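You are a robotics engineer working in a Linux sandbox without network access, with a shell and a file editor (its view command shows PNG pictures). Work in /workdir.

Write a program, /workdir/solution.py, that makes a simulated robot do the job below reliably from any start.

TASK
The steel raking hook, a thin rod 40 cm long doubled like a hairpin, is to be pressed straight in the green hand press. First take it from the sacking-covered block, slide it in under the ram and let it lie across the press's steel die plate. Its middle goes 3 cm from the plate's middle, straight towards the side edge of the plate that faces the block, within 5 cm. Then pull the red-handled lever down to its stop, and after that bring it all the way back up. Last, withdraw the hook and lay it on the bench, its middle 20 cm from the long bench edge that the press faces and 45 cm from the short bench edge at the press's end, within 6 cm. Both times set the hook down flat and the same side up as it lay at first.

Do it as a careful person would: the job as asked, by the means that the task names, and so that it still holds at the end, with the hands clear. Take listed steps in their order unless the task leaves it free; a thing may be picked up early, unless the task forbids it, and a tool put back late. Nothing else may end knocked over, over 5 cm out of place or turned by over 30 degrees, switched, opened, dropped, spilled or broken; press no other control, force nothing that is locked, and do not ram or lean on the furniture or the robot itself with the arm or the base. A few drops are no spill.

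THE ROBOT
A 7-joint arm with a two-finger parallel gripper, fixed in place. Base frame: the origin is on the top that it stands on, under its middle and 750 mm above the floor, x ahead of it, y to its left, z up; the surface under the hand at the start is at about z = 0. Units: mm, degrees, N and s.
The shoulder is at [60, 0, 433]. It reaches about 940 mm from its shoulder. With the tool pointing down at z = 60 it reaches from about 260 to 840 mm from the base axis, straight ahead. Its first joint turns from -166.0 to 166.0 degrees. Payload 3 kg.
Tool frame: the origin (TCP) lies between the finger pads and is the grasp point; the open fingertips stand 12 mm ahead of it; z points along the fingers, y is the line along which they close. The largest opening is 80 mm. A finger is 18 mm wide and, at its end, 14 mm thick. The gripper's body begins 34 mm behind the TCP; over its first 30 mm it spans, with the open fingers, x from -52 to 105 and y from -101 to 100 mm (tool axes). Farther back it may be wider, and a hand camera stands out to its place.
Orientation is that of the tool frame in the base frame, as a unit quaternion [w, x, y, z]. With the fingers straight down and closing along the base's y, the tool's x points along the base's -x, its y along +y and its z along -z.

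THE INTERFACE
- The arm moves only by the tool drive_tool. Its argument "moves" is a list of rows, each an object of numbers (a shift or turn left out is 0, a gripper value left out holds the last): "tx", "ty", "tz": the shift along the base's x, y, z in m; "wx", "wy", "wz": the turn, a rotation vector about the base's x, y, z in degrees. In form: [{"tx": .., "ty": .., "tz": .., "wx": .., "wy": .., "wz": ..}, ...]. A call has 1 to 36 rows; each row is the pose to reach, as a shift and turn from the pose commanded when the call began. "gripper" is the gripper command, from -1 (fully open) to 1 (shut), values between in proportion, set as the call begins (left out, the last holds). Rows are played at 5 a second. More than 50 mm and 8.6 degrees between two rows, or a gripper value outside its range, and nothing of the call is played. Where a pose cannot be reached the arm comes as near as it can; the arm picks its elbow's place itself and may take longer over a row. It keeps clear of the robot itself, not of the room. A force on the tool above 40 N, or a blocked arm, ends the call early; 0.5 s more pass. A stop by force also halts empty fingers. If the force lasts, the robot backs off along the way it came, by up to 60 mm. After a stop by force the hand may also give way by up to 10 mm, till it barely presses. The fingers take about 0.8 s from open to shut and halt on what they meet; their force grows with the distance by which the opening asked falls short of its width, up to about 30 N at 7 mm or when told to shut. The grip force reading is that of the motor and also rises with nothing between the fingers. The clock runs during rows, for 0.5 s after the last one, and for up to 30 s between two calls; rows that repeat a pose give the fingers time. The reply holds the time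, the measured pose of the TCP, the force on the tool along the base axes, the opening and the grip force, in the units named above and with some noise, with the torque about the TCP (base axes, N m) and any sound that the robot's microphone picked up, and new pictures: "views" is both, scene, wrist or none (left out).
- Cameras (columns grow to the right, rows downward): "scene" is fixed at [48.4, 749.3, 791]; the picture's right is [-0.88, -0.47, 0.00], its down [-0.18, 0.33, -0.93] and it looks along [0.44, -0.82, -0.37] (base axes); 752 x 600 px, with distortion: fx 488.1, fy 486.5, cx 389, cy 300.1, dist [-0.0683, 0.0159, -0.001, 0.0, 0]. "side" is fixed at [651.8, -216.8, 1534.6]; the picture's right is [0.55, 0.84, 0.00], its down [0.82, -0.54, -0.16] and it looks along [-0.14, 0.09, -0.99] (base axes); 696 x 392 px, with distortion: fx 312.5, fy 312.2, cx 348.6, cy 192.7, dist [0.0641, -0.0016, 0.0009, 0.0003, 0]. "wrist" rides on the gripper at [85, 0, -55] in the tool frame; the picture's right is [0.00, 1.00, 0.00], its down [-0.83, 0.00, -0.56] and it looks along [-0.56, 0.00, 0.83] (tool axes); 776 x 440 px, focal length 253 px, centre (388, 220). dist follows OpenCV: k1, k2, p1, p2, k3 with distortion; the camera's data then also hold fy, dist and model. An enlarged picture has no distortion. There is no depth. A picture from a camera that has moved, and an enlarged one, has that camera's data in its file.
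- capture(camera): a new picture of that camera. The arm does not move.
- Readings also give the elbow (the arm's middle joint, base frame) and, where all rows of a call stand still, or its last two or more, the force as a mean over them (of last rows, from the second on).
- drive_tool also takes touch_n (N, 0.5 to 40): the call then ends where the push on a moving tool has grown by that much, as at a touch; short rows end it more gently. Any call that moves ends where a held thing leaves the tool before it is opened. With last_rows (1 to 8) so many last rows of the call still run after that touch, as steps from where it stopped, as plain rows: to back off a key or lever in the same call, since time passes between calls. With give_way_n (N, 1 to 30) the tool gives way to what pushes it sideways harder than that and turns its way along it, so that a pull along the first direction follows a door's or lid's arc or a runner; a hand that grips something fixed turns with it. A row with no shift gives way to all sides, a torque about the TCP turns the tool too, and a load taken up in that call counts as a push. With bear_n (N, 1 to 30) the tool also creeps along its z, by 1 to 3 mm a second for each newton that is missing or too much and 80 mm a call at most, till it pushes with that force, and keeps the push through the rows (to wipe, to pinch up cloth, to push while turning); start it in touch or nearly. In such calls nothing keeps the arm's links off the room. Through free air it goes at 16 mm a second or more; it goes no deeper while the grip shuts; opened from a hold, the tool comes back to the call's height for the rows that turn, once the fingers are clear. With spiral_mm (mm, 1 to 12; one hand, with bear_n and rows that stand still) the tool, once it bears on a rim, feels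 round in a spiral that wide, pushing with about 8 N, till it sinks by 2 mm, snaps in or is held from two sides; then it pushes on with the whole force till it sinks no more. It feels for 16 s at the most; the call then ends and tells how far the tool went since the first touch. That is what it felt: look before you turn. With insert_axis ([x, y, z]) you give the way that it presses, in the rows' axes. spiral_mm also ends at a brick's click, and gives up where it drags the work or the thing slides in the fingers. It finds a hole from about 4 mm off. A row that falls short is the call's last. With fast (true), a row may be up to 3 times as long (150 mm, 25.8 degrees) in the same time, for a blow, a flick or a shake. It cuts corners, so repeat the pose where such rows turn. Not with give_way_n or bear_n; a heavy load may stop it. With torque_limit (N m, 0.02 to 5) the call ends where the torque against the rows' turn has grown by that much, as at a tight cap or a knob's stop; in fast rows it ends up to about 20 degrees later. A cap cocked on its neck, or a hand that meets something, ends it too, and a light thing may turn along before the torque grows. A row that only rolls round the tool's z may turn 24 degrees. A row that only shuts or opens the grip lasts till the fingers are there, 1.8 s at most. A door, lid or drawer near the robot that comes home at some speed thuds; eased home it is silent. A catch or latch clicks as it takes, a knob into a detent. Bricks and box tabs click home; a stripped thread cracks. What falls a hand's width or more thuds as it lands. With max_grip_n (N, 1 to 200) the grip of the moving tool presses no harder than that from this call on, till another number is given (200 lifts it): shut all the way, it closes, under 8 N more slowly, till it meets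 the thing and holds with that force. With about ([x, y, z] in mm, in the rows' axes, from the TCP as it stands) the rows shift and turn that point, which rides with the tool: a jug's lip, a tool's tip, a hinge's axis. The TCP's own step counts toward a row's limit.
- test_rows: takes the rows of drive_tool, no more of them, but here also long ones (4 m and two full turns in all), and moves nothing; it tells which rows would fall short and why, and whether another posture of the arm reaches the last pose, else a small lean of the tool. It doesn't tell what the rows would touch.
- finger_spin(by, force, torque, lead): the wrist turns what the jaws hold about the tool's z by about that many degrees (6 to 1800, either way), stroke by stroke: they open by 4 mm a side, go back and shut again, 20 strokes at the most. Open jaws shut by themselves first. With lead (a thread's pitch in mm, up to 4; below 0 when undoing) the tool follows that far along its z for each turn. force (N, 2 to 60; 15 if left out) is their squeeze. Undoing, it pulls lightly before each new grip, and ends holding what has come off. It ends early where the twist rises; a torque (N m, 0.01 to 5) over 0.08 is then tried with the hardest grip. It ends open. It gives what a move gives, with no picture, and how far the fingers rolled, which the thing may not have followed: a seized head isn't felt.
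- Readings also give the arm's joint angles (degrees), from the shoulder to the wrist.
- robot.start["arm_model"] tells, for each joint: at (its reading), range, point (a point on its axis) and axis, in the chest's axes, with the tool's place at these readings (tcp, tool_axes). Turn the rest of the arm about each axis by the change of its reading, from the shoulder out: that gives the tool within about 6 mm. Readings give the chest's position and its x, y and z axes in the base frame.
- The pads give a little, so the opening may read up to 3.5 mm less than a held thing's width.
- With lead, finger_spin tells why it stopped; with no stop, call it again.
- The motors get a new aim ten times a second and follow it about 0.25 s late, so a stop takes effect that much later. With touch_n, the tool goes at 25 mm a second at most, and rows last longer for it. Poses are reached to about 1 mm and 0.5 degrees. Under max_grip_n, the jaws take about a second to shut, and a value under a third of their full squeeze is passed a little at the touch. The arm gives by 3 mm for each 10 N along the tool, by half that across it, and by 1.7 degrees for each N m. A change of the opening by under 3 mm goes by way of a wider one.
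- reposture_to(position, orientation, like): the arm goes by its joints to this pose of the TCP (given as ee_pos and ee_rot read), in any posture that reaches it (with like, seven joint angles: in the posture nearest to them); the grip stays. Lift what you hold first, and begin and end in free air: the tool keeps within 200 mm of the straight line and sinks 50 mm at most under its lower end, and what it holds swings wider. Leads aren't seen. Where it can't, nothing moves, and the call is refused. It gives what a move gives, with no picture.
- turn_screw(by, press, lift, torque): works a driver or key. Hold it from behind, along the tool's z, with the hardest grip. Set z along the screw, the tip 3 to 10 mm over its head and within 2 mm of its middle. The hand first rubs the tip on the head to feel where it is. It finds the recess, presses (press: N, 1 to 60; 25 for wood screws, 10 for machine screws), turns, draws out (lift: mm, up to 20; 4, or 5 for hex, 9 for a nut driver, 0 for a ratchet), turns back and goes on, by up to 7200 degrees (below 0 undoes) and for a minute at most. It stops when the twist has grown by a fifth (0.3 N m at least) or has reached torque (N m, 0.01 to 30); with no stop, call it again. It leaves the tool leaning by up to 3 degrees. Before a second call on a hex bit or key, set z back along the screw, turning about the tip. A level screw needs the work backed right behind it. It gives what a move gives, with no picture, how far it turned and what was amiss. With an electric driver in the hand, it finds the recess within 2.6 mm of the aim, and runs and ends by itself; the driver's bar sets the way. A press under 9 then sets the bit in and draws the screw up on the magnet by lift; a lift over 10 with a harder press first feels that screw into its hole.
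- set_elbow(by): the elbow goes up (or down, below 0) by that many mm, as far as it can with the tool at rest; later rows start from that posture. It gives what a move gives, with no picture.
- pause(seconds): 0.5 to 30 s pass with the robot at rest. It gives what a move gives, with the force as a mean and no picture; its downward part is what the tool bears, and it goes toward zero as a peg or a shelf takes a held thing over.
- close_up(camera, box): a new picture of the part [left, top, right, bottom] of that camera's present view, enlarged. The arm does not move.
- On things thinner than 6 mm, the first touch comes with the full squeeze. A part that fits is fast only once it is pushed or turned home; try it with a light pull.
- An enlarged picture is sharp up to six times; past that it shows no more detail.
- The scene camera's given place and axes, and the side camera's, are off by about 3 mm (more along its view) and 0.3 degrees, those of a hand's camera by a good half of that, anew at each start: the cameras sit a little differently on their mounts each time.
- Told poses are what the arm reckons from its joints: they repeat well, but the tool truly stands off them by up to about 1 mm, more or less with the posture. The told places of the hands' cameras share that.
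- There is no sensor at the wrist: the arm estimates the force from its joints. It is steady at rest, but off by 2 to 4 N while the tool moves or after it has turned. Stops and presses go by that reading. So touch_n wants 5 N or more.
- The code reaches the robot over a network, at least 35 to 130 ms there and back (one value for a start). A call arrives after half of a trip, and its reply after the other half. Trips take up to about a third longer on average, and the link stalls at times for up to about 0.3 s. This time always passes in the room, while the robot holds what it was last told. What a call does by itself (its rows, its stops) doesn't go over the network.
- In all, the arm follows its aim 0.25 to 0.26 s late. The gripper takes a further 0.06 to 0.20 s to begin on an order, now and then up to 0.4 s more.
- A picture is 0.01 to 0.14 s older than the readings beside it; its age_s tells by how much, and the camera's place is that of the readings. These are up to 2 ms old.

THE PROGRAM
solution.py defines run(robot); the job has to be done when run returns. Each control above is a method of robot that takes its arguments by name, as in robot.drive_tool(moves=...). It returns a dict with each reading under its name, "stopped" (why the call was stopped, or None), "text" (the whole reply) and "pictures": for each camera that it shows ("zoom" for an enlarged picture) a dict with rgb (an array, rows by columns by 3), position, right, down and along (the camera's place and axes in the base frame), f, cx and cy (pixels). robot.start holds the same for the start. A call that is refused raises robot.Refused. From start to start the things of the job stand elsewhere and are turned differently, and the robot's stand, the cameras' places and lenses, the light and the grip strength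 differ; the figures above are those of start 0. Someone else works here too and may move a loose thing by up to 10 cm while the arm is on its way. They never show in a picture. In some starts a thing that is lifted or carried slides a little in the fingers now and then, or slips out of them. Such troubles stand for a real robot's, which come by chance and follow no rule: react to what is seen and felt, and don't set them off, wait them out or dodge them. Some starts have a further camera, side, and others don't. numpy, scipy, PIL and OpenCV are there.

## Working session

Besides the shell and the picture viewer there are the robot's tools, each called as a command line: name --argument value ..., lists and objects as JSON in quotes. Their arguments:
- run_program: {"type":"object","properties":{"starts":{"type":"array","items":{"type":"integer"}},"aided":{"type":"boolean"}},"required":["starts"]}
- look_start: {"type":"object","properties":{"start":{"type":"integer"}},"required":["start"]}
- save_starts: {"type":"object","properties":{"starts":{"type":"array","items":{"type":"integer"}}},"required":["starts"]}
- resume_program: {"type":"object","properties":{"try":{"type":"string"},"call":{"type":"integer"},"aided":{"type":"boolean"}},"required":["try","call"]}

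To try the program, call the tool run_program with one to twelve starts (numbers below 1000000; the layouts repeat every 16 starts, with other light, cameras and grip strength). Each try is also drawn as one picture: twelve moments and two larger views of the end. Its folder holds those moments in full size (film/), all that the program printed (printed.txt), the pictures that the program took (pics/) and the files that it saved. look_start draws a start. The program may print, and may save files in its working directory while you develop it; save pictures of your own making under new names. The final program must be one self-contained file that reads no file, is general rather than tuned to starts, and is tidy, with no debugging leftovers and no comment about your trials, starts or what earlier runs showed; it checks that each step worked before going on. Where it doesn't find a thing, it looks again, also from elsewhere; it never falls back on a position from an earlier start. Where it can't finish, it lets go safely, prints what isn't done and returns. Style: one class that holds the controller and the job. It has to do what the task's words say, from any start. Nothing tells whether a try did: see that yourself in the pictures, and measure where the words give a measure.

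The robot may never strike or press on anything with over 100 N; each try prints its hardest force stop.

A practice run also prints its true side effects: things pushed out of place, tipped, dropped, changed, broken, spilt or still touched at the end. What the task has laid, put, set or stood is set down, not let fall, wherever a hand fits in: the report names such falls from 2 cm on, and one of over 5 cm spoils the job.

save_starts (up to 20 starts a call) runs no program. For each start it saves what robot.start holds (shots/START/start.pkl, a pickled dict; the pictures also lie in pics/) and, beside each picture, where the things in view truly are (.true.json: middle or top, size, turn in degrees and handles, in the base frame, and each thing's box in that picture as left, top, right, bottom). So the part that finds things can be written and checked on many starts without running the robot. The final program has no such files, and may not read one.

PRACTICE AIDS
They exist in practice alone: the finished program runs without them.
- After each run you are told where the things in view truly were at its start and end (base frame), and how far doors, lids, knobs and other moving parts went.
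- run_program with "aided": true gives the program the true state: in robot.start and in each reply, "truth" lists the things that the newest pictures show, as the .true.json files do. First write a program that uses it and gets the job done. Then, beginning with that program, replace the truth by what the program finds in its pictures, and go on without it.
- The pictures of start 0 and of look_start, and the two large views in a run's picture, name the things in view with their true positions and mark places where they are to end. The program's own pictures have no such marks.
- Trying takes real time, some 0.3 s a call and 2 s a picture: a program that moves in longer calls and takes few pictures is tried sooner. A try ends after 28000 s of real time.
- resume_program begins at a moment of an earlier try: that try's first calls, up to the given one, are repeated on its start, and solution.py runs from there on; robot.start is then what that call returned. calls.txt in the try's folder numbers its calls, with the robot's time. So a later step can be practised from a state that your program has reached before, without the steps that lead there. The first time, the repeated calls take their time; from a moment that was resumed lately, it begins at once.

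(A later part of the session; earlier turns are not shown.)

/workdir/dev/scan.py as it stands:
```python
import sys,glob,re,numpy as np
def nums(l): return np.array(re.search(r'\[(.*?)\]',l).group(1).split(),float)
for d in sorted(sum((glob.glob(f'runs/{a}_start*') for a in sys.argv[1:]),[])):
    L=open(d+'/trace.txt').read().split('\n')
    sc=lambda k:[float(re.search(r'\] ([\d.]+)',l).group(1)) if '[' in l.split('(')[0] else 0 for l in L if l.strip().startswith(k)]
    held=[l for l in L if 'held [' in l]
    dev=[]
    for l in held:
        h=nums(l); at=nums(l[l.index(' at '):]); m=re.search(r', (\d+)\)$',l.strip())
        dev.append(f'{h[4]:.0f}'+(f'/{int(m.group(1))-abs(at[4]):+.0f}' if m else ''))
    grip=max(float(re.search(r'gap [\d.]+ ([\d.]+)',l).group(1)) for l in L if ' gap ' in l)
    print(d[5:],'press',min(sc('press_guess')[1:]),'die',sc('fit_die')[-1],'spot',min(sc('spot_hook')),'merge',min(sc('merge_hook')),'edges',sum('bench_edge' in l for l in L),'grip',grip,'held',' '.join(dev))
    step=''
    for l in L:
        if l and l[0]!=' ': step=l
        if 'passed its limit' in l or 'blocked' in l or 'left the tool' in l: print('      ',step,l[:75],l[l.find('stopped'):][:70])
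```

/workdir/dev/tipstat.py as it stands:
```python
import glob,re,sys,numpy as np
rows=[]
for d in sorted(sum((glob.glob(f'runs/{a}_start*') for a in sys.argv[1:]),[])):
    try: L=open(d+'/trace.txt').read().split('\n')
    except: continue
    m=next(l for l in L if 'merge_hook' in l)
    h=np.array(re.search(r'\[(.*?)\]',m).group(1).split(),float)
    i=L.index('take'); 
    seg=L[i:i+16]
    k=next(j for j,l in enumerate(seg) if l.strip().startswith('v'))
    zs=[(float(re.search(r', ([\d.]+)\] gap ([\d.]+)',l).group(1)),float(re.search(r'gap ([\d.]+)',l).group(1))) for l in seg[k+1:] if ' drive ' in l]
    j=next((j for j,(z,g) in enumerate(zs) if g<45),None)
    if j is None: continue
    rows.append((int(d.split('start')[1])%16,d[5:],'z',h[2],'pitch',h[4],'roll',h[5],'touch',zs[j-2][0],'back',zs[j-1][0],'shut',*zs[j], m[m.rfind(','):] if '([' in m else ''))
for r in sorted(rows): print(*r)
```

run_program --starts '[60,61,62,63,64,65,66,67,69,70,71,73]'

```text
start 60: the program ran to its end; ended at 302 s after 144 calls; force stops 0; side effects: none; picture: runs/034_start60/film.png
truly, at the start (base frame, mm): raking hook middle [463.0, 229.0, 188.0], turned -40.0 degrees; press die top [799.0, -247.0, 62.0], turned -45.0 degrees; press lever middle [929.0, -211.0, 456.0], turned to -0.0 degrees (shut 0.0, open 85.0); bench's press end top [516.0, -474.0, 0.0], turned -45.0 degrees
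truly, at the end (base frame, mm): raking hook middle [549.0, -445.0, 3.0], turned -44.0 degrees; press die top [799.0, -247.0, 62.0], turned -45.0 degrees; press lever middle [929.0, -211.0, 456.0], turned to -0.0 degrees (shut 0.0, open 85.0); bench's press end top [516.0, -474.0, 0.0], turned -45.0 degrees; press ram middle [799.0, -247.0, 281.0], slid to 0.0 (shut 0.0, open 86.0)
truly, parts that move: press lever turns from 0 (shut) to 85 (open) degrees: -0 at the start, -0 to 81.8 on the way, -0 at the end; press ram slides from 0 (shut) to 86 (open) mm: -0 at the start, -0 to 82.8 on the way, 0 at the end; hinge's free leaf turns from 178 (shut) to 0 (open) degrees: -0 at the start, -0 to -0 on the way, -0 at the end; hinge's free leaf turns from 178 (shut) to 0 (open) degrees: -0 at the start, -0 to -0 on the way, -0 at the end; hinge's free leaf turns from 178 (shut) to 0 (open) degrees: -0 at the start, -0 to -0 on the way, -0 at the end
hook lies across the die plate, 0 mm from its place
lever pulled by 82 degrees and brought back up
hook lies on the bench, 3 mm from its place
done

start 61: the program ran to its end; ended at 288 s after 143 calls; force stops 0; side effects: none; picture: runs/034_start61/film.png
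truly, at the start (base frame, mm): raking hook middle [524.0, 248.0, 188.0], turned -43.0 degrees; press die top [799.0, -247.0, 62.0], turned -45.0 degrees; press lever middle [929.0, -211.0, 456.0], turned to -0.0 degrees (shut 0.0, open 85.0); bench's press end top [516.0, -474.0, 0.0], turned -45.0 degrees
truly, at the end (base frame, mm): raking hook middle [552.0, -433.0, 3.0], turned -43.0 degrees; press die top [799.0, -247.0, 62.0], turned -45.0 degrees; press lever middle [929.0, -211.0, 456.0], turned to -0.0 degrees (shut 0.0, open 85.0); bench's press end top [516.0, -474.0, 0.0], turned -45.0 degrees; press ram middle [799.0, -247.0, 281.0], slid to 0.0 (shut 0.0, open 86.0)
truly, parts that move: press lever turns from 0 (shut) to 85 (open) degrees: -0 at the start, -0 to 81.7 on the way, -0 at the end; press ram slides from 0 (shut) to 86 (open) mm: -0 at the start, -0 to 82.7 on the way, 0 at the end
hook lies across the die plate, 3 mm from its place
lever pulled by 82 degrees and brought back up
hook lies on the bench, 2 mm from its place
done

start 62: the program ran to its end; ended at 294 s after 142 calls; force stops 0; side effects: none; picture: runs/034_start62/film.png
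truly, at the start (base frame, mm): raking hook middle [503.0, 190.0, 188.0], turned -42.0 degrees; press die top [799.0, -247.0, 62.0], turned -45.0 degrees; press lever middle [929.0, -211.0, 456.0], turned to -0.0 degrees (shut 0.0, open 85.0); bench's press end top [516.0, -474.0, 0.0], turned -45.0 degrees
truly, at the end (base frame, mm): raking hook middle [551.0, -440.0, 3.0], turned -43.0 degrees; press die top [799.0, -247.0, 62.0], turned -45.0 degrees; press lever middle [929.0, -211.0, 456.0], turned to -0.0 degrees (shut 0.0, open 85.0); bench's press end top [516.0, -474.0, 0.0], turned -45.0 degrees; press ram middle [799.0, -247.0, 281.0], slid to 0.0 (shut 0.0, open 86.0)
truly, parts that move: press lever turns from 0 (shut) to 85 (open) degrees: -0 at the start, -0 to 81.7 on the way, -0 at the end; press ram slides from 0 (shut) to 86 (open) mm: -0 at the start, -0 to 82.6 on the way, 0 at the end; hinge's free leaf turns from 178 (shut) to 0 (open) degrees: -0 at the start, -0 to -0 on the way, -0 at the end
hook lies across the die plate, 0 mm from its place
lever pulled by 82 degrees and brought back up
hook lies on the bench, 1 mm from its place
done

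start 63: the program ran to its end; ended at 291 s after 143 calls; force stops 0; side effects: none; picture: runs/034_start63/film.png
truly, at the start (base frame, mm): raking hook middle [533.0, 245.0, 188.0], turned -32.0 degrees; press die top [799.0, -247.0, 62.0], turned -45.0 degrees; press lever middle [929.0, -211.0, 456.0], turned to -0.0 degrees (shut 0.0, open 85.0); bench's press end top [516.0, -474.0, 0.0], turned -45.0 degrees
truly, at the end (base frame, mm): raking hook middle [551.0, -445.0, 3.0], turned -43.0 degrees; press die top [799.0, -247.0, 62.0], turned -45.0 degrees; press lever middle [929.0, -211.0, 456.0], turned to -0.0 degrees (shut 0.0, open 85.0); bench's press end top [516.0, -474.0, 0.0], turned -45.0 degrees; press ram middle [799.0, -247.0, 281.0], slid to 0.0 (shut 0.0, open 86.0)
truly, parts that move: press lever turns from 0 (shut) to 85 (open) degrees: -0 at the start, -0 to 81.6 on the way, -0 at the end; press ram slides from 0 (shut) to 86 (open) mm: -0 at the start, -0 to 82.6 on the way, 0 at the end; hinge's free leaf turns from 178 (shut) to 0 (open) degrees: -0 at the start, -0 to -0 on the way, -0 at the end; hinge's free leaf turns from 178 (shut) to 0 (open) degrees: -0 at the start, -0 to -0 on the way, -0 at the end; hinge's free leaf turns from 178 (shut) to 0 (open) degrees: -0 at the start, -0 to -0 on the way, -0 at the end
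hook lies across the die plate, 2 mm from its place
lever pulled by 81 degrees and brought back up
hook lies on the bench, 1 mm from its place
done

start 64: the program ran to its end; ended at 299 s after 144 calls; force stops 0; side effects: none; picture: runs/034_start64/film.png
truly, at the start (base frame, mm): raking hook middle [532.0, 199.0, 188.0], turned -24.0 degrees; press die top [799.0, -247.0, 62.0], turned -45.0 degrees; press lever middle [929.0, -211.0, 456.0], turned to -0.0 degrees (shut 0.0, open 85.0); bench's press end top [516.0, -474.0, 0.0], turned -45.0 degrees
truly, at the end (base frame, mm): raking hook middle [545.0, -437.0, 3.0], turned -43.0 degrees; press die top [799.0, -247.0, 62.0], turned -45.0 degrees; press lever middle [929.0, -211.0, 456.0], turned to -0.0 degrees (shut 0.0, open 85.0); bench's press end top [516.0, -474.0, 0.0], turned -45.0 degrees; press ram middle [799.0, -247.0, 281.0], slid to 0.0 (shut 0.0, open 86.0)
truly, parts that move: press lever turns from 0 (shut) to 85 (open) degrees: -0 at the start, -0 to 81.8 on the way, -0 at the end; press ram slides from 0 (shut) to 86 (open) mm: -0 at the start, -0 to 82.7 on the way, 0 at the end; hinge's free leaf turns from 178 (shut) to 0 (open) degrees: -0 at the start, -0 to -0 on the way, -0 at the end; hinge's free leaf turns from 178 (shut) to 0 (open) degrees: -0 at the start, -0 to -0 on the way, -0 at the end; hinge's free leaf turns from 178 (shut) to 0 (open) degrees: -0 at the start, -0 to -0 on the way, -0 at the end
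hook lies across the die plate, 1 mm from its place
lever pulled by 81 degrees and brought back up
hook lies on the bench, 3 mm from its place
done

start 65: the program ran to its end; ended at 295 s after 144 calls; force stops 0; side effects: none; picture: runs/034_start65/film.png
truly, at the start (base frame, mm): raking hook middle [585.0, 250.0, 188.0], turned -43.0 degrees; press die top [799.0, -247.0, 62.0], turned -45.0 degrees; press lever middle [929.0, -211.0, 456.0], turned to -0.0 degrees (shut 0.0, open 85.0); bench's press end top [516.0, -474.0, 0.0], turned -45.0 degrees
truly, at the end (base frame, mm): raking hook middle [544.0, -443.0, 3.0], turned -43.0 degrees; press die top [799.0, -247.0, 62.0], turned -45.0 degrees; press lever middle [929.0, -211.0, 456.0], turned to -0.0 degrees (shut 0.0, open 85.0); bench's press end top [516.0, -474.0, 0.0], turned -45.0 degrees; press ram middle [799.0, -247.0, 281.0], slid to 0.0 (shut 0.0, open 86.0)
truly, parts that move: press lever turns from 0 (shut) to 85 (open) degrees: -0 at the start, -0 to 81.7 on the way, -0 at the end; press ram slides from 0 (shut) to 86 (open) mm: -0 at the start, -0 to 82.7 on the way, 0 at the end; hinge's free leaf turns from 178 (shut) to 0 (open) degrees: -0 at the start, -0 to -0 on the way, -0 at the end; hinge's free leaf turns from 178 (shut) to 0 (open) degrees: -0 at the start, -0 to -0 on the way, -0 at the end; hinge's free leaf turns from 178 (shut) to 0 (open) degrees: -0 at the start, -0 to -0 on the way, -0 at the end
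hook lies across the die plate, 2 mm from its place
lever pulled by 82 degrees and brought back up
hook lies on the bench, 3 mm from its place
done

start 66: the program ran to its end; ended at 301 s after 143 calls; force stops 0; side effects: none; picture: runs/034_start66/film.png
truly, at the start (base frame, mm): raking hook middle [498.0, 234.0, 188.0], turned -57.0 degrees; press die top [799.0, -247.0, 62.0], turned -45.0 degrees; press lever middle [929.0, -211.0, 456.0], turned to -0.0 degrees (shut 0.0, open 85.0); bench's press end top [516.0, -474.0, 0.0], turned -45.0 degrees
truly, at the end (base frame, mm): raking hook middle [549.0, -439.0, 3.0], turned -43.0 degrees; press die top [799.0, -247.0, 62.0], turned -45.0 degrees; press lever middle [929.0, -211.0, 456.0], turned to -0.0 degrees (shut 0.0, open 85.0); bench's press end top [516.0, -474.0, 0.0], turned -45.0 degrees; press ram middle [799.0, -247.0, 281.0], slid to 0.0 (shut 0.0, open 86.0)
truly, parts that move: press lever turns from 0 (shut) to 85 (open) degrees: -0 at the start, -0 to 81.8 on the way, -0 at the end; press ram slides from 0 (shut) to 86 (open) mm: -0 at the start, -0 to 82.8 on the way, 0 at the end; hinge's free leaf turns from 178 (shut) to 0 (open) degrees: -0 at the start, -0 to -0 on the way, -0 at the end; hinge's free leaf turns from 178 (shut) to 0 (open) degrees: -0 at the start, -0 to -0 on the way, -0 at the end; hinge's free leaf turns from 178 (shut) to 0 (open) degrees: -0 at the start, -0 to -0 on the way, -0 at the end
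hook lies across the die plate, 1 mm from its place
lever pulled by 82 degrees and brought back up
hook lies on the bench, 1 mm from its place
done

start 67: the program ran to its end; ended at 293 s after 142 calls; force stops 0; side effects: none; picture: runs/034_start67/film.png
truly, at the start (base frame, mm): raking hook middle [523.0, 199.0, 188.0], turned -40.0 degrees; press die top [799.0, -247.0, 62.0], turned -45.0 degrees; press lever middle [929.0, -211.0, 456.0], turned to -0.0 degrees (shut 0.0, open 85.0); bench's press end top [516.0, -474.0, 0.0], turned -45.0 degrees
truly, at the end (base frame, mm): raking hook middle [550.0, -444.0, 3.0], turned -43.0 degrees; press die top [799.0, -247.0, 62.0], turned -45.0 degrees; press lever middle [929.0, -211.0, 456.0], turned to -0.0 degrees (shut 0.0, open 85.0); bench's press end top [516.0, -474.0, 0.0], turned -45.0 degrees; press ram middle [799.0, -247.0, 281.0], slid to 0.0 (shut 0.0, open 86.0)
truly, parts that move: press lever turns from 0 (shut) to 85 (open) degrees: -0 at the start, -0 to 81.9 on the way, -0 at the end; press ram slides from 0 (shut) to 86 (open) mm: -0 at the start, -0 to 82.8 on the way, 0 at the end; hinge's free leaf turns from 178 (shut) to 0 (open) degrees: -0 at the start, -0 to -0 on the way, -0 at the end; hinge's free leaf turns from 178 (shut) to 0 (open) degrees: -0 at the start, -0 to -0 on the way, -0 at the end; hinge's free leaf turns from 178 (shut) to 0 (open) degrees: -0 at the start, -0 to -0 on the way, -0 at the end
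hook lies across the die plate, 0 mm from its place
lever pulled by 82 degrees and brought back up
hook lies on the bench, 1 mm from its place
done

start 69: the program ran to its end; ended at 304 s after 144 calls; force stops 1, the hardest at 40 N; side effects: none; picture: runs/034_start69/film.png
truly, at the start (base frame, mm): raking hook middle [440.0, 235.0, 188.0], turned -49.0 degrees; press die top [799.0, -247.0, 62.0], turned -45.0 degrees; press lever middle [929.0, -211.0, 456.0], turned to -0.0 degrees (shut 0.0, open 85.0); bench's press end top [516.0, -474.0, 0.0], turned -45.0 degrees
truly, at the end (base frame, mm): raking hook middle [548.0, -433.0, 3.0], turned -43.0 degrees; press die top [799.0, -247.0, 62.0], turned -45.0 degrees; press lever middle [929.0, -211.0, 456.0], turned to -0.0 degrees (shut 0.0, open 85.0); bench's press end top [516.0, -474.0, 0.0], turned -45.0 degrees; press ram middle [799.0, -247.0, 281.0], slid to 0.0 (shut 0.0, open 86.0)
truly, parts that move: press lever turns from 0 (shut) to 85 (open) degrees: -0 at the start, -0 to 81.8 on the way, -0 at the end; press ram slides from 0 (shut) to 86 (open) mm: -0 at the start, -0 to 82.8 on the way, 0 at the end; hinge's free leaf turns from 178 (shut) to 0 (open) degrees: -0 at the start, -0 to -0 on the way, -0 at the end; hinge's free leaf turns from 178 (shut) to 0 (open) degrees: -0 at the start, -0 to -0 on the way, -0 at the end; hinge's free leaf turns from 178 (shut) to 0 (open) degrees: -0 at the start, -0 to -0 on the way, -0 at the end
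hook lies across the die plate, 2 mm from its place
lever pulled by 82 degrees and brought back up
hook lies on the bench, 1 mm from its place
done

start 70: the program ran to its end; ended at 303 s after 142 calls; force stops 0; side effects: none; picture: runs/034_start70/film.png
truly, at the start (base frame, mm): raking hook middle [503.0, 190.0, 188.0], turned -42.0 degrees; press die top [799.0, -247.0, 62.0], turned -45.0 degrees; press lever middle [929.0, -211.0, 456.0], turned to -0.0 degrees (shut 0.0, open 85.0); bench's press end top [516.0, -474.0, 0.0], turned -45.0 degrees
truly, at the end (base frame, mm): raking hook middle [549.0, -440.0, 3.0], turned -43.0 degrees; press die top [799.0, -247.0, 62.0], turned -45.0 degrees; press lever middle [929.0, -211.0, 456.0], turned to -0.0 degrees (shut 0.0, open 85.0); bench's press end top [516.0, -474.0, 0.0], turned -45.0 degrees; press ram middle [799.0, -247.0, 281.0], slid to 0.0 (shut 0.0, open 86.0)
truly, parts that move: press lever turns from 0 (shut) to 85 (open) degrees: -0 at the start, -0 to 81.9 on the way, -0 at the end; press ram slides from 0 (shut) to 86 (open) mm: -0 at the start, -0 to 82.9 on the way, 0 at the end; hinge's free leaf turns from 178 (shut) to 0 (open) degrees: -0 at the start, -0 to -0 on the way, -0 at the end; hinge's free leaf turns from 178 (shut) to 0 (open) degrees: -0 at the start, -0 to -0 on the way, -0 at the end; hinge's free leaf turns from 178 (shut) to 0 (open) degrees: -0 at the start, -0 to -0 on the way, -0 at the end
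hook lies across the die plate, 2 mm from its place
lever pulled by 82 degrees and brought back up
hook lies on the bench, 1 mm from its place
done

start 71: the program ran to its end; ended at 297 s after 145 calls; force stops 1, the hardest at 40 N; side effects: none; picture: runs/034_start71/film.png
truly, at the start (base frame, mm): raking hook middle [503.0, 190.0, 188.0], turned -42.0 degrees; press die top [799.0, -247.0, 62.0], turned -45.0 degrees; press lever middle [929.0, -211.0, 456.0], turned to -0.0 degrees (shut 0.0, open 85.0); bench's press end top [516.0, -474.0, 0.0], turned -45.0 degrees
truly, at the end (base frame, mm): raking hook middle [548.0, -442.0, 3.0], turned -43.0 degrees; press die top [799.0, -247.0, 62.0], turned -45.0 degrees; press lever middle [929.0, -211.0, 456.0], turned to -0.0 degrees (shut 0.0, open 85.0); bench's press end top [516.0, -474.0, 0.0], turned -45.0 degrees; press ram middle [799.0, -247.0, 281.0], slid to 0.0 (shut 0.0, open 86.0)
truly, parts that move: press lever turns from 0 (shut) to 85 (open) degrees: -0 at the start, -0 to 81.8 on the way, -0 at the end; press ram slides from 0 (shut) to 86 (open) mm: -0 at the start, -0 to 82.8 on the way, 0 at the end; hinge's free leaf turns from 178 (shut) to 0 (open) degrees: -0 at the start, -0 to -0 on the way, -0 at the end; hinge's free leaf turns from 178 (shut) to 0 (open) degrees: -0 at the start, -0 to -0 on the way, -0 at the end; hinge's free leaf turns from 178 (shut) to 0 (open) degrees: -0 at the start, -0 to -0 on the way, -0 at the end
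hook lies across the die plate, 1 mm from its place
lever pulled by 82 degrees and brought back up
hook lies on the bench, 1 mm from its place
done

start 73: the program ran to its end; ended at 295 s after 142 calls; force stops 0; side effects: none; picture: runs/034_start73/film.png
truly, at the start (base frame, mm): raking hook middle [580.0, 245.0, 188.0], turned -42.0 degrees; press die top [799.0, -247.0, 62.0], turned -45.0 degrees; press lever middle [929.0, -211.0, 456.0], turned to -0.0 degrees (shut 0.0, open 85.0); bench's press end top [516.0, -474.0, 0.0], turned -45.0 degrees
truly, at the end (base frame, mm): raking hook middle [550.0, -440.0, 3.0], turned -43.0 degrees; press die top [799.0, -247.0, 62.0], turned -45.0 degrees; press lever middle [929.0, -211.0, 456.0], turned to -0.0 degrees (shut 0.0, open 85.0); bench's press end top [516.0, -474.0, 0.0], turned -45.0 degrees; press ram middle [799.0, -247.0, 281.0], slid to 0.0 (shut 0.0, open 86.0)
truly, parts that move: press lever turns from 0 (shut) to 85 (open) degrees: -0 at the start, -0 to 81.7 on the way, -0 at the end; press ram slides from 0 (shut) to 86 (open) mm: -0 at the start, -0 to 82.7 on the way, 0 at the end
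hook lies across the die plate, 1 mm from its place
lever pulled by 82 degrees and brought back up
hook lies on the bench, 1 mm from its place
done
```

```bash
cd /workdir; python dev/scan.py 033 034 | cut -c1-220; python dev/tipstat.py 033 034; grep -h "corner \[" runs/03[34]_*/trace.txt | tr '\n' ' '
```

```text
033_start68 press 0.64 die 0.79 spot 0.94 merge 0.91 edges 2 grip 35.5 held 0 0 0 1 1 1
033_start72 press 0.7 die 0.74 spot 0.89 merge 0.83 edges 2 grip 40.5 held 1 1 -1 -1 1 1
034_start60 press 0.74 die 0.71 spot 0.89 merge 0.89 edges 2 grip 42.7 held -1 -0 -0 1 1 -0
034_start61 press 0.65 die 0.77 spot 0.93 merge 0.93 edges 2 grip 31.6 held 0 0 1 1 1 1
034_start62 press 0.71 die 0.75 spot 0.96 merge 0.91 edges 2 grip 35.6 held 0 0 1 1 1 1
034_start63 press 0.76 die 0.73 spot 0.94 merge 0.94 edges 2 grip 44.6 held -0 -2 -2 -2 1 -0
034_start64 press 0.73 die 0.78 spot 0.97 merge 0.97 edges 2 grip 37.8 held -1 0 0 1 0 0
034_start65 press 0.74 die 0.76 spot 0.91 merge 0.91 edges 2 grip 24.5 held -0 -1 -2 -1 1 -0
034_start66 press 0.76 die 0.8 spot 0.94 merge 0.94 edges 2 grip 29.6 held 0 0 0 2 1 -0
034_start67 press 0.63 die 0.72 spot 0.86 merge 0.85 edges 2 grip 41.8 held -0 1 1 1 1 1
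034_start69 press 0.69 die 0.7 spot 0.77 merge 0.8 edges 2 grip 23.4 held 1 0 0 -2 -1 0
       take    #39 drive 74.1 [429.3, 227.3, 197.1] gap 41.4 0.0 F [-0.1, -1.6, -1.1] e stopped in row 1: the force on the tool passed its limit at  
034_start70 press 0.75 die 0.75 spot 1.0 merge 0.97 edges 2 grip 38.7 held 0 0 0 0 -0 0
034_start71 press 0.7 die 0.81 spot 0.96 merge 0.96 edges 2 grip 23.5 held -1 -0 -3 -3 1 0
       take    #39 drive 73.4 [494.9, 191.0, 197.0] gap 38.4 0.0 F [-0.4, -0.4, -0.2] e stopped in row 1: the force on the tool passed its limit at  
034_start73 press 0.75 die 0.8 spot 0.91 merge 0.91 edges 2 grip 39.6 held -0 0 0 2 1 -0
0 034_start64 z 185.3 pitch -0.1 roll -0.4 touch 197.3 back 197.4 shut 197.4 31.5 
1 034_start65 z 188.6 pitch -0.6 roll 1.0 touch 197.4 back 197.4 shut 197.4 31.9 
2 034_start66 z 187.4 pitch -0.1 roll 0.1 touch 197.5 back 197.5 shut 197.7 31.8 
3 034_start67 z 186.5 pitch -0.6 roll -0.4 touch 197.1 back 197.1 shut 197.2 31.6 
4 033_start68 z 182.8 pitch -0.3 roll -0.4 touch 197.2 back 197.0 shut 198.2 31.7 
5 034_start69 z 184.7 pitch -0.5 roll -0.5 touch 196.1 back 196.1 shut 197.1 41.4 
6 034_start70 z 188.1 pitch -0.3 roll -0.3 touch 197.2 back 197.3 shut 197.4 31.7 
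7 034_start71 z 188.8 pitch -0.3 roll 0.0 touch 197.0 back 197.0 shut 197.0 38.4 
8 033_start72 z 184.7 pitch 0.7 roll 12.5 touch 190.5 back 193.5 shut 194.0 31.7 
9 034_start73 z 186.0 pitch -0.5 roll 0.9 touch 198.0 back 197.9 shut 197.9 31.7 
12 034_start60 z 188.7 pitch -0.2 roll -0.0 touch 197.4 back 197.5 shut 197.4 31.6 
13 034_start61 z 185.3 pitch -0.2 roll 0.1 touch 197.5 back 197.5 shut 197.3 32.0 
14 034_start62 z 186.7 pitch -0.7 roll 0.1 touch 197.3 back 197.4 shut 197.4 31.9 
15 034_start63 z 186.3 pitch -0.5 roll 0.7 touch 197.9 back 197.9 shut 198.0 31.7 
   corner [-380.7   51.3]    corner [-382.3   49.2]    corner [-380.5   53.4]    corner [-381.    51.6]    corner [-380.1   50.7]    corner [-382.2   50.4]    corner [-381.5   52.5]    corner [-381.5   55.1]    corner [-378.2   52.5]    corner [-379.6   52.7]    corner [-380.3   49.6]    corner [-382.8   53.9]    corner [-380.8   51.3]    corner [-381.6   51.5] 
```

```bash
cd /workdir; ls; wc -l src/*.py; cat dev/mk.sh; cat src/60_hook.py
```

```text
dev
old
pics
runs
shots
solution.py
src
start0
  175 src/00_head.py
  118 src/10_move.py
   66 src/20_see.py
  161 src/25_press.py
  115 src/30_hook.py
  125 src/50_find.py
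  202 src/60_hook.py
   73 src/70_lever.py
  100 src/80_job.py
 1135 total
cd /workdir; cat src/*.py > solution.py; [ "$1" = final ] || cat dev/trace.py >> solution.py; python -c "import solution" && rm -rf __pycache__

    # ------------------------------------------------------------ handling the hook

    def resting(self, x, y=0.0, yaw=0.0, share=1.0):
        """The hook on the die plate with its middle at x.

        Too far out to balance there, it slopes from the plate's edge down to the bench;
        share is the part of that slope that it has.
        """
        edge = DIE[0][0]
        slope = np.degrees(np.arcsin(DIE_HEIGHT / (edge - x - LOOP[0][0]))) if x + BALANCE < edge else 0.0
        return self.press @ pose((edge, y, 0), yaw, -slope * share) @ pose((x - edge, 0, ROD_RADIUS))

    def place_on_die(self):
        """The arguments of resting that fit the hook, or None if it does not rest between the stops."""
        hook = self.in_press(self.hook)
        along = (DIE[0][0] - hook[0, 3]) / max(hook[0, 0], 0.5)
        place = (DIE[0][0] - along, apply(hook, (along, 0, 0))[1], angles(hook)[0])
        if not (-120 < along < 150 and abs(place[1]) < 14 and abs(place[2]) < 7):
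            return None
        shift, spin = np.linalg.norm(change(self.resting(*place), self.hook), axis=1)
        return place if shift < 15 and spin < 9 else None

    def check_grip(self):
        if not 17 < self.gap < 42 or self.state["grip_force"] < 5:
            raise RuntimeError("the fingers do not hold both legs of the hook")

    def check_balance(self):
        """Check that the fingers are at the balance point; an odd gap passes if it recurs after a new look."""
        if min(abs(self.gap - gap) for gap in self.balance_gaps) > 0.7:
            self.balance_gaps.append(self.gap)
            raise RuntimeError("the fingers are off the hook's middle")

    def shut_on(self, grip):
        """Shut the fingers, which stand at this pose of the hook's frame."""
        self.hook = self.tool @ inverse(grip)
        self.set_fingers(0)
        self.check_grip()
        self.held = inverse(grip)

    def take(self, along):
        """Come down on the hook and shut the fingers on both its legs at this place."""
        place = self.place_on_die()
        hook = self.hook if place is None else self.resting(*place)
        grip = hand((along, 0, TIP_GRIP if place is None else DEEP_GRIP))
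        if not self.clears(hook @ grip, 3):
            raise RuntimeError("the press is in the way of the hand")
        above = raised(hook @ grip, max(70, self.block_height + 70 - hook[2, 3]))
        self.travel(self.off_press(above, 100), gripper=1 - OPENING / 40)
        self.lean_elbow(ELBOW_ASIDE)
        self.move(above, raised(hook @ grip, 120), step=20)
        self.move(raised(hook @ grip, 70), touch_n=15)
        seen, match = self.fit_hook([self.look()], self.hook, (1, 5, 4, 2, 0.5, 1))
        if match < 0.6 or np.linalg.norm(seen[:3, 3] - self.hook[:3, 3]) > 14:
            raise RuntimeError("the hook has moved")
        if place is None:
            hook = level(seen) if lies_flat(seen) else seen
        self.move(raised(hook @ grip, 20), touch_n=10)
        if place is None:
            self.feel_down((hook @ grip)[2, 3] - 7, back=17 * abs(hook[2, 1]))
        else:
            self.move(hook @ grip, step=4, touch_n=10)
        self.shut_on(grip)

    def slide_to_ledge(self):
        """Slide the hook along the block's top till its middle is just inside the edge."""
        if self.block_corner is None:
            self.find_block_corner()
        self.take(BALANCE)
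        self.check_balance()
        x, y = self.block_corner + LEDGE
        if not lies_flat(self.hook):
            along, _, z = self.in_press(self.hook)[:3, 3]
            self.carry(raised(self.hook, 10), self.press @ pose((min(along, x), y, z + 10)), step=10)
            self.feel_down(self.tool[2, 3] - 20, back=0)
            self.hook = self.tool @ self.held
        ledge = self.press @ pose((x, y, self.hook[2, 3] - DIE_HEIGHT))
        self.carry(raised(self.hook, 1.3), raised(ledge, 1.3), step=12)
        self.release()

    def take_at_ledge(self):
        """Take the hook just beyond the block's edge, where the fingers get round it."""
        grip = level(self.hook) @ hand((2.5 + FINGER_WIDTH / 2 - LEDGE[0], 0, DEEP_GRIP - 2))
        self.move(raised(self.tool, 4), raised(grip, 13), step=10)
        if self.drive(grip, step=3, touch_n=8):
            self.block_corner = None
            raise RuntimeError("the fingers do not get past the block's edge")
        self.shut_on(inverse(raised(self.hook, -2)) @ self.tool)

    def watch_held(self):
        """See how the hook now sits in the fingers; it tilts about the place where they pinch it."""
        pinch = pose((inverse(self.held)[0, 3], 0, 0))
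        for enough in (0.75, 0.55):
            view = self.look()
            for droop in (0, -4, 4, -8, 8, -12, 12, -16, -20, -24):
                start = self.hook @ pinch @ pose(pitch=droop) @ inverse(pinch)
                hook, match = self.fit_hook([view], start, (0.5, 3, 3, 2, 5, 2), (3.5, 2.5, 2, 2))
                if match > enough:
                    self.hook = hook @ pose((0, 0, -(inverse(start @ pinch) @ hook @ pinch)[2, 3]))
                    self.held = inverse(self.tool) @ self.hook
                    return
            self.carry(raised(self.hook, 10), step=5, touch_n=10)
        raise RuntimeError("the hook hangs askew in the fingers")

    def carry(self, *goals, step=25.0, **options):
        """Move the held hook through these poses of its own."""
        try:
            self.move(*[goal @ inverse(self.held) for goal in goals], step=step, turn=step / 5, **options)
        finally:
            self.hook = self.tool @ self.held
        self.check_grip()

    def set_down(self, goal):
        """Lower the held hook to this pose till it or the fingertips are felt to rest, and let go."""
        self.carry(raised(goal, 18), step=10)
        self.feel_down(self.tool[2, 3] - 20)
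        self.hook = self.tool @ self.held
        if self.hook[2, 3] > goal[2, 3] + 15:
            raise RuntimeError("something is in the way under the hook")
        self.release()

    def release(self):
        self.set_fingers(OPENING)
        self.held = None

    def within_grasp(self, hook, along, margin=4):
        """Whether the press and the block leave room for the hand at this place of a hook."""
        boxes = list(PRESS)
        if self.block_corner is not None and hook[2, 3] < self.block_height - 20:
            x, y = self.block_corner
            boxes.append(((x - 500, y, -DIE_HEIGHT), (x, y + 500, self.block_height - DIE_HEIGHT - ROD_RADIUS)))
        return self.clears(hook @ hand((along, 0, TIP_GRIP)), margin, boxes)

    def drag_clear(self):
        """Drag a hook whose middle the hand cannot get at into the open: backward, or to the bench's front."""
        places = [along for along in range(-160, 161, 20) if self.within_grasp(self.hook, along)]
        if not places:
            raise RuntimeError("there is no room for the hand at the hook")
        self.take(min(places, key=abs))
        ways = (-level(self.hook)[:3, 0], -self.press[:3, 1])
        goals = (pose(far * way) @ raised(self.hook, 2) for far in range(20, 1000, 20) for way in ways)
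        self.carry(next(goal for goal in goals if self.within_grasp(goal, BALANCE, 20)), step=5, touch_n=15)
        self.feel_down(5)
        self.release()

    def passing(self, y):
        """The held hook with its tips between the plate's stops and the ram, or by y in front of there."""
        goal = self.press @ pose((OUTSIDE, 0, OVER_STOPS), pitch=-6)
        while not self.clears(goal @ inverse(self.held), 10):
            goal = pose(-5 * self.press[:3, 0]) @ goal
        return pose(y * self.press[:3, 1]) @ goal

    def fetch(self):
        """Take the hook near its balance point and bring it to the front of the press."""
        x, y, z = self.in_press(self.hook)[:3, 3]
        if x < LANE and z > DIE_HEIGHT:
            self.slide_to_ledge()
            self.take_at_ledge()
        else:
            self.take(BALANCE)
        if y < 100 and z < OVER_STOPS:
            heading = angles(self.in_press(self.hook))[0]
            self.carry(self.press @ pose((min(x, OUTSIDE), y, OVER_STOPS), heading, -6), step=8)
            self.watch_held()
            self.carry(self.passing(y), self.passing(FORECOURT), step=20)
            return
        self.carry(raised(self.hook, 30), step=12)
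        self.watch_held()
        height = max(self.hook[2, 3], self.block_height + 30)
        self.carry(raised(level(self.hook), height - self.hook[2, 3]))
        over = self.press @ pose((LANE - 40, FORECOURT, height - DIE_HEIGHT))
        self.carry(between(self.hook, over, 0.5), over)
        self.watch_held()
        self.carry(self.passing(FORECOURT))

    def rest_on_die(self):
        """Bring the hook's tips in under the ram and rest it on the plate's edge, to change the grip."""
        self.watch_held()
        self.carry(self.passing(FORECOURT), self.passing(0), step=20)
        self.watch_held()
        self.set_down(self.resting(self.in_press(self.passing(0))[0, 3]))

    def slide_in(self):
        """Hold the hook near its loop, lift that end level and slide it to its place."""
        x, y, yaw = self.place_on_die()
        self.take(min(REAR, REAR - DIE_OFFSET - x))
        self.carry(self.resting(x, y / 2, yaw / 2, 0.5), raised(self.resting(x, share=0), 1), step=8)
        self.carry(raised(self.resting(-DIE_OFFSET), 0.5), step=5, touch_n=12)
        self.release()

    def slide_out(self):
        """Hold the hook near its loop, draw it out from under the ram and lower that end to the bench."""
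        self.take(min(REAR, REAR - DIE_OFFSET - self.place_on_die()[0]))
        self.carry(raised(self.resting(OUTSIDE, share=0), 1), step=5, touch_n=12)
        self.carry(self.resting(OUTSIDE, share=0.5), self.resting(OUTSIDE), step=6)
        self.release()

    def lay_on_bench(self):
        goal = self.bench_goal
        self.carry(raised(goal, self.hook[2, 3] - goal[2, 3]), raised(goal, 45))
        self.watch_held()
        self.set_down(goal)
```

```bash
cd /workdir; cat src/00_head.py src/10_move.py src/20_see.py
```

```text
"""Press the raking hook straight in the hand press and lay it on the bench.

Lengths are in mm, angles in degrees, poses are 4 x 4 matrices.
Press frame: origin in the middle of the die plate's top, x to the side of the
lever, y towards the column, z up.
Hook frame: origin in its middle, x from the loop to the tips, z up.
"""
import cv2
import numpy as np
from scipy.ndimage import median_filter
from scipy.spatial.transform import Rotation

# The job.
DIE_OFFSET = 30.0
FROM_LONG_EDGE = 200.0
FROM_SHORT_EDGE = 450.0

# The hook: one half of the rod's centre line, from the loop's end to a tip.
ROD_RADIUS = 3.0
LOOP = [(-191.8, 4.5), (-186.0, 11.8), (-174.0, 16.0)]
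LEG = [(-174.0, 16.4), (-148.0, 17.1), (-40.0, 14.5), (60.0, 11.7), (195.0, 7.3)]

# The press, in its own frame; boxes are (low corner, high corner).
DIE_HEIGHT = 62.0
FOOT = ((-115, -98, -62), (115, 237, -30))
DIE = ((-85, -65, -30), (85, 65, 0))
STOPS = [(np.minimum(a * side, b * side), np.maximum(a * side, b * side))
         for a, b in (((64, 22, 0), (74, 44, 8)), ((24, 46, 0), (58, 58, 8)))
         for side in np.array([(1, 1, 1), (1, -1, 1), (-1, 1, 1), (-1, -1, 1)])]
FRAME = [((-70, -24, 85), (70, 24, 115)), ((-24, -24, 110), (24, 24, 410)),
         ((-48, -60, 170), (48, 225, 305)), ((-48, 110, -30), (48, 225, 305))]
PRESS = [FOOT, DIE] + FRAME
PIVOT = np.array([68.0, 78.0, 248.0])
LEVER_LEAN = 15.0
HANDLE = (270.0, 380.0)

# The hand takes both legs: at the balance point to carry the hook, further back to slide it.
BALANCE = -3.0
REAR = -100.0
OPENING = 60.0
FINGER_WIDTH = 18.0

# The legs taper, so the fingers' gap tells where they hold them; this is the gap at the balance point.
BALANCE_GAP = 31.8

# Height of the TCP over the rod: on a flat top only the fingertips reach the rod, which is no hold for a carry.
TIP_GRIP = 9.0
DEEP_GRIP = 1.0

# Where the hook's middle lies, from the block's corner, while the fingers take it beyond the edge.
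LEDGE = (-7.0, 70.0)

# The x, in the press frame, of the free lane between the block and the press.
LANE = -270.0

# The hook's middle in the press frame: x while the grip is changed, y and z on the way there.
OUTSIDE = -140.0
FORECOURT = -170.0
OVER_STOPS = 24.0

# The elbow leans away from the block, which keeps the wrist off its corner when the hand is low.
ELBOW_ASIDE = 25.0

# The log brightness above which a picture shows no detail.
GLARE = 5.48


def pose(at=(0, 0, 0), yaw=0.0, pitch=0.0, roll=0.0):
    """A shift, then turns about z, the new y and the new x."""
    result = np.eye(4)
    result[:3, :3] = Rotation.from_euler("ZYX", [yaw, pitch, roll], degrees=True).as_matrix()
    result[:3, 3] = at
    return result


def angles(frame):
    """Yaw, pitch and roll of a pose."""
    return Rotation.from_matrix(frame[:3, :3]).as_euler("ZYX", degrees=True)


def apply(frame, points):
    return np.asarray(points, float) @ frame[:3, :3].T + frame[:3, 3]


def inverse(frame):
    return np.linalg.inv(frame)


def unit(vectors):
    return vectors / np.linalg.norm(vectors, axis=-1, keepdims=True)


def wrap(angle):
    return (angle + 180.0) % 360.0 - 180.0


def bearing(vector):
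    return np.degrees(np.arctan2(vector[1], vector[0]))


def level(frame):
    """The same place and heading, without any tilt."""
    return pose(frame[:3, 3], angles(frame)[0])


def lies_flat(frame):
    """Whether a pose is level as far as the pictures can tell."""
    return frame[2, 2] > np.cos(np.radians(5))


def raised(frame, height):
    return pose((0, 0, height)) @ frame


def hand(at, yaw=0.0):
    """A tool pose with the fingers down and the camera looking along the yaw."""
    return pose(at, yaw, 180.0)


def twist(tool):
    """The hand's heading against the arm's; the wrist allows about -115 to 205."""
    return wrap(bearing(tool[:, 1]) - bearing(tool[:, 3]) - 135.0) + 45.0


def within_reach(tool):
    """This pose, shifted towards or away from the base till the arm gets there with ease."""
    out = tool[:3, 3] * (1, 1, 0)
    return pose(unit(out) * np.clip(np.linalg.norm(out), 370, 780) - out) @ tool


def change(start, goal):
    """Shift and rotation vector, in the base axes, that lead from one pose to another."""
    return goal[:3, 3] - start[:3, 3], Rotation.from_matrix(goal[:3, :3] @ start[:3, :3].T).as_rotvec(degrees=True)


def between(start, goal, share):
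    shift, spin = change(start, goal)
    result = pose(start[:3, 3] + share * shift)
    result[:3, :3] = Rotation.from_rotvec(share * spin, degrees=True).as_matrix() @ start[:3, :3]
    return result


def project(picture, points):
    """Pixels (column, row) of points in the base frame; negative where out of sight."""
    ray = np.asarray(points, float) - picture["position"]
    depth = ray @ picture["along"]
    ahead = depth > 1.0
    depth = np.where(ahead, depth, 1.0)
    x, y = ray @ picture["right"] / depth, ray @ picture["down"] / depth
    if picture.get("dist") is not None:
        k1, k2, p1, p2, k3 = picture["dist"]
        r2 = x * x + y * y
        ahead &= r2 < 2.5
        gain = 1 + r2 * (k1 + r2 * (k2 + r2 * k3))
        x, y = (x * gain + 2 * p1 * x * y + p2 * (r2 + 2 * x * x),
                y * gain + p1 * (r2 + 2 * y * y) + 2 * p2 * x * y)
    pixels = np.stack([picture["cx"] + picture["f"] * x,
                       picture["cy"] + picture.get("fy", picture["f"]) * y], -1) - 0.5
    return np.where(ahead[..., None], pixels, -1e4)


def sample(image, picture, points):
    """Values of an image at the pixels of these points; NaN outside of it."""
    pixels = project(picture, points).astype(np.float32)
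    rows = pixels.reshape(-1, pixels.shape[-2], 2)
    values = cv2.remap(image, rows, None, cv2.INTER_LINEAR,
                       borderMode=cv2.BORDER_CONSTANT, borderValue=(np.nan,) * 4)
    return values.reshape(pixels.shape[:-1] + image.shape[2:])


def grid(xs, ys, z):
    x, y = np.meshgrid(xs, ys)
    return np.stack([x, y, np.full(x.shape, float(z))], -1)


class HookPressing:
    """The controller and the job. A step that goes wrong raises RuntimeError and is tried anew."""

    def __init__(self, robot):
        self.robot = robot
        self.state = robot.start
        self.press = None
        self.bench_goal = None
        self.hook = None
        self.hook_views = []
        self.block_height = DIE_HEIGHT
        self.block_corner = None
        self.balance_gaps = [BALANCE_GAP]
        self.held = None
        self.has_fallen = False
        self.way_back = None

    # ------------------------------------------------------------ moving and looking

    @property
    def tool(self):
        result = pose(self.state["ee_pos"])
        result[:3, :3] = Rotation.from_quat(np.roll(self.state["ee_rot"], -1)).as_matrix()
        return result

    @property
    def gap(self):
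        return self.state["finger_gap"]

    def in_press(self, frame):
        return inverse(self.press) @ frame

    def is_at(self, goal):
        shift, spin = np.linalg.norm(change(self.tool, goal), axis=1)
        return shift < 6 and spin < 3

    def drive(self, *goals, step=40.0, turn=7.0, **options):
        """Move through these poses in straight lines; gives the reason of an early stop, if any."""
        path = []
        for start, goal in zip((self.tool,) + goals, goals):
            shift, spin = np.linalg.norm(change(start, goal), axis=1)
            count = int(max(shift / step, spin / turn)) + 1
            path += [between(start, goal, (i + 1) / count) for i in range(count)]
        while path:
            part, path = path[:36], path[36:]
            rows = [dict(zip(("tx", "ty", "tz", "wx", "wy", "wz"), np.r_[shift / 1000, spin].tolist()))
                    for shift, spin in (change(self.tool, goal) for goal in part)]
            self.state = self.robot.drive_tool(moves=rows, **options)
            if self.state["stopped"] or not self.is_at(part[-1]):
                return self.state["stopped"] or "the arm does not reach its goal"
        return None

    def move(self, *goals, **options):
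        """Like drive, but the last pose has to be reached."""
        stopped = self.drive(*goals, **options)
        if stopped:
            raise RuntimeError(stopped)

    def travel(self, goal, **options):
        """Move through free air, round the base and the way round that the wrist allows, ending downward."""
        above = raised(goal, np.clip(min(self.tool[2, 3], 400) - goal[2, 3], 0, 120))
        halfway = between(self.tool, above, 0.5)
        if abs(twist(goal) - twist(self.tool)) > 120:
            halfway = hand(halfway[:3, 3], bearing(halfway[:, 3]) + (twist(goal) + twist(self.tool)) / 2)
        self.move(within_reach(halfway), above, goal, **options)

    def rise(self, height):
        """Go straight up, unless the tool is at least this high already."""
        if self.tool[2, 3] < height - 5:
            self.move(raised(self.tool, height - self.tool[2, 3]))

    def feel_along(self, shift, back, step):
        """Go by this shift at most, till something is felt twice at one place; back off and give that place."""
        goal = pose(shift) @ self.tool
        for _ in range(5):
            start = self.tool[:3, 3]
            if not self.drive(goal, step=step, touch_n=6) or np.linalg.norm(self.tool[:3, 3] - start) < 1:
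                break
        place = self.tool[:3, 3]
        self.move(pose(-back * unit(np.asarray(shift, float))) @ self.tool)
        return place

    def feel_down(self, lowest, back=1.0):
        self.feel_along((0, 0, min(lowest - self.tool[2, 3], -1)), back, step=1.4)

    def set_fingers(self, opening, force=200):
        """Open or shut the fingers to this width, and wait till they are there."""
        for _ in range(3):
            if not self.drive(*[self.tool] * (5 if opening else 8), gripper=1 - opening / 40, max_grip_n=force):
                break

    def reposture(self, goal, like):
        orientation = np.roll(Rotation.from_matrix(goal[:3, :3]).as_quat(), 1)
        self.state = self.robot.reposture_to(position=goal[:3, 3].tolist(), orientation=orientation.tolist(), like=like)
        if self.state["stopped"]:
            raise RuntimeError(self.state["stopped"])

    def lean_elbow(self, aside):
        """Lean the elbow by this angle to the right of the arm, with the tool at the same pose."""
        joints = self.state["joint angles"]
        if abs(joints[2] - aside) > 10:
            self.reposture(self.tool, [bearing(self.tool[:, 3]) - aside, 15, aside, joints[3],
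                                       -aside, joints[5], aside - twist(self.tool)])

    def look(self):
        return self.prepare(self.robot.capture(camera="wrist")["pictures"]["wrist"], self.tool, self.gap)

    def zoom(self, view, point, factor):
        """An enlarged picture of the present view around a point."""
        size = np.array(view["grey"].shape[::-1], float)
        corner = np.clip(project(view, point) - size / factor / 2, 0, size - size / factor)
        box = np.r_[corner, corner + size / factor].astype(int).tolist()
        return self.prepare(self.robot.close_up(camera="wrist", box=box)["pictures"]["zoom"], self.tool, self.gap)

    def look_from(self, goal):
        self.travel(goal)
        return self.look()

    # ------------------------------------------------------------ fitting models to pictures

    @staticmethod
    def prepare(picture, tool=None, gap=80.0):
        """Add a picture's log brightness, blanked where the own hand hides the view."""
        view = dict(picture)
        for key in ("position", "right", "down", "along"):
            view[key] = np.asarray(view[key], float)
        rgb = np.array(view["rgb"], np.float32)
        if tool is not None:
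            hidden = np.zeros(rgb.shape[:2], np.uint8)
            parts = [((-30, 20), (-100, 100), (-45, -35))]
            for side in (-1, 1):
                inner = gap / 2 - 1
                parts.append(((-10, 10), (side * inner, side * (inner + 17)), (-14, 13)))
                parts.append(((-12, 12), (side * (inner + 3), side * (inner + 30)), (-40, -10)))
            for xs, ys, zs in parts:
                corners = apply(tool, [(x, y, z) for x in xs for y in ys for z in zs])
                pixels = np.round(project(view, corners)).astype(np.int32)
                cv2.fillConvexPoly(hidden, cv2.convexHull(pixels), 1)
            rgb[hidden > 0] = np.nan
        view["colour"] = np.log(rgb + 12)
        view["grey"] = np.log(rgb.mean(2) + 12)
        return view

    @staticmethod
    def seen_from(view, frame):
        """The same view with its camera given in another frame."""
        axes = {key: view[key] @ frame[:3, :3] for key in ("right", "down", "along")}
        return {**view, **axes, "position": apply(inverse(frame), view["position"])}

    @staticmethod
    def profiles(image, view, pieces, offsets):
        """Mean profile across each piece as this view shows it, and the direction across."""
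        middles = pieces.mean(1)
        across = unit(np.cross(pieces[:, 1] - pieces[:, 0], middles - view["position"]))
        share = np.linspace(0.04, 0.96, 12)[None, :, None]
        line = pieces[:, :1] * (1 - share) + pieces[:, 1:] * share
        points = line[:, :, None] + across[:, None, None] * offsets[:, None]
        return sample(image, view, points).mean(1), across

    @staticmethod
    def peaks(offsets, response, spread):
        """Place and height of each row's peak, near ones preferred."""
        best = np.argmax(response * np.exp(-0.5 * (offsets / spread) ** 2), 1)
        height = response[np.arange(len(best)), best]
        near = np.abs(offsets - offsets[best][:, None]) < 2.1
        weight = np.maximum(response - 0.7 * height[:, None], 0) * near + 1e-9 * near
        return (weight * offsets).sum(1) / weight.sum(1), height

    @staticmethod
    def settle(start, current, marks, freedom, scale):
        """The pose that brings model points to their measured places, held loosely to the start."""
        points, across, goal, weights = (np.concatenate(column) for column in zip(*marks))
        freedom = np.asarray(freedom, float)
        for _ in range(6):
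            miss = goal - (apply(current, points) * across).sum(1)
            local = across @ current[:3, :3]
            slopes = np.c_[local, np.radians(np.cross(points, local))[:, ::-1]]
            trust = weights ** 2 / (scale ** 2 + miss ** 2)
            gone = inverse(start) @ current
            step = np.linalg.solve(slopes.T * trust @ slopes + np.diag(freedom ** -2.0),
                                   slopes.T @ (trust * miss) - np.r_[gone[:3, 3], angles(gone)] / freedom ** 2)
            current = current @ pose(step[:3], *step[3:])
        return current
```

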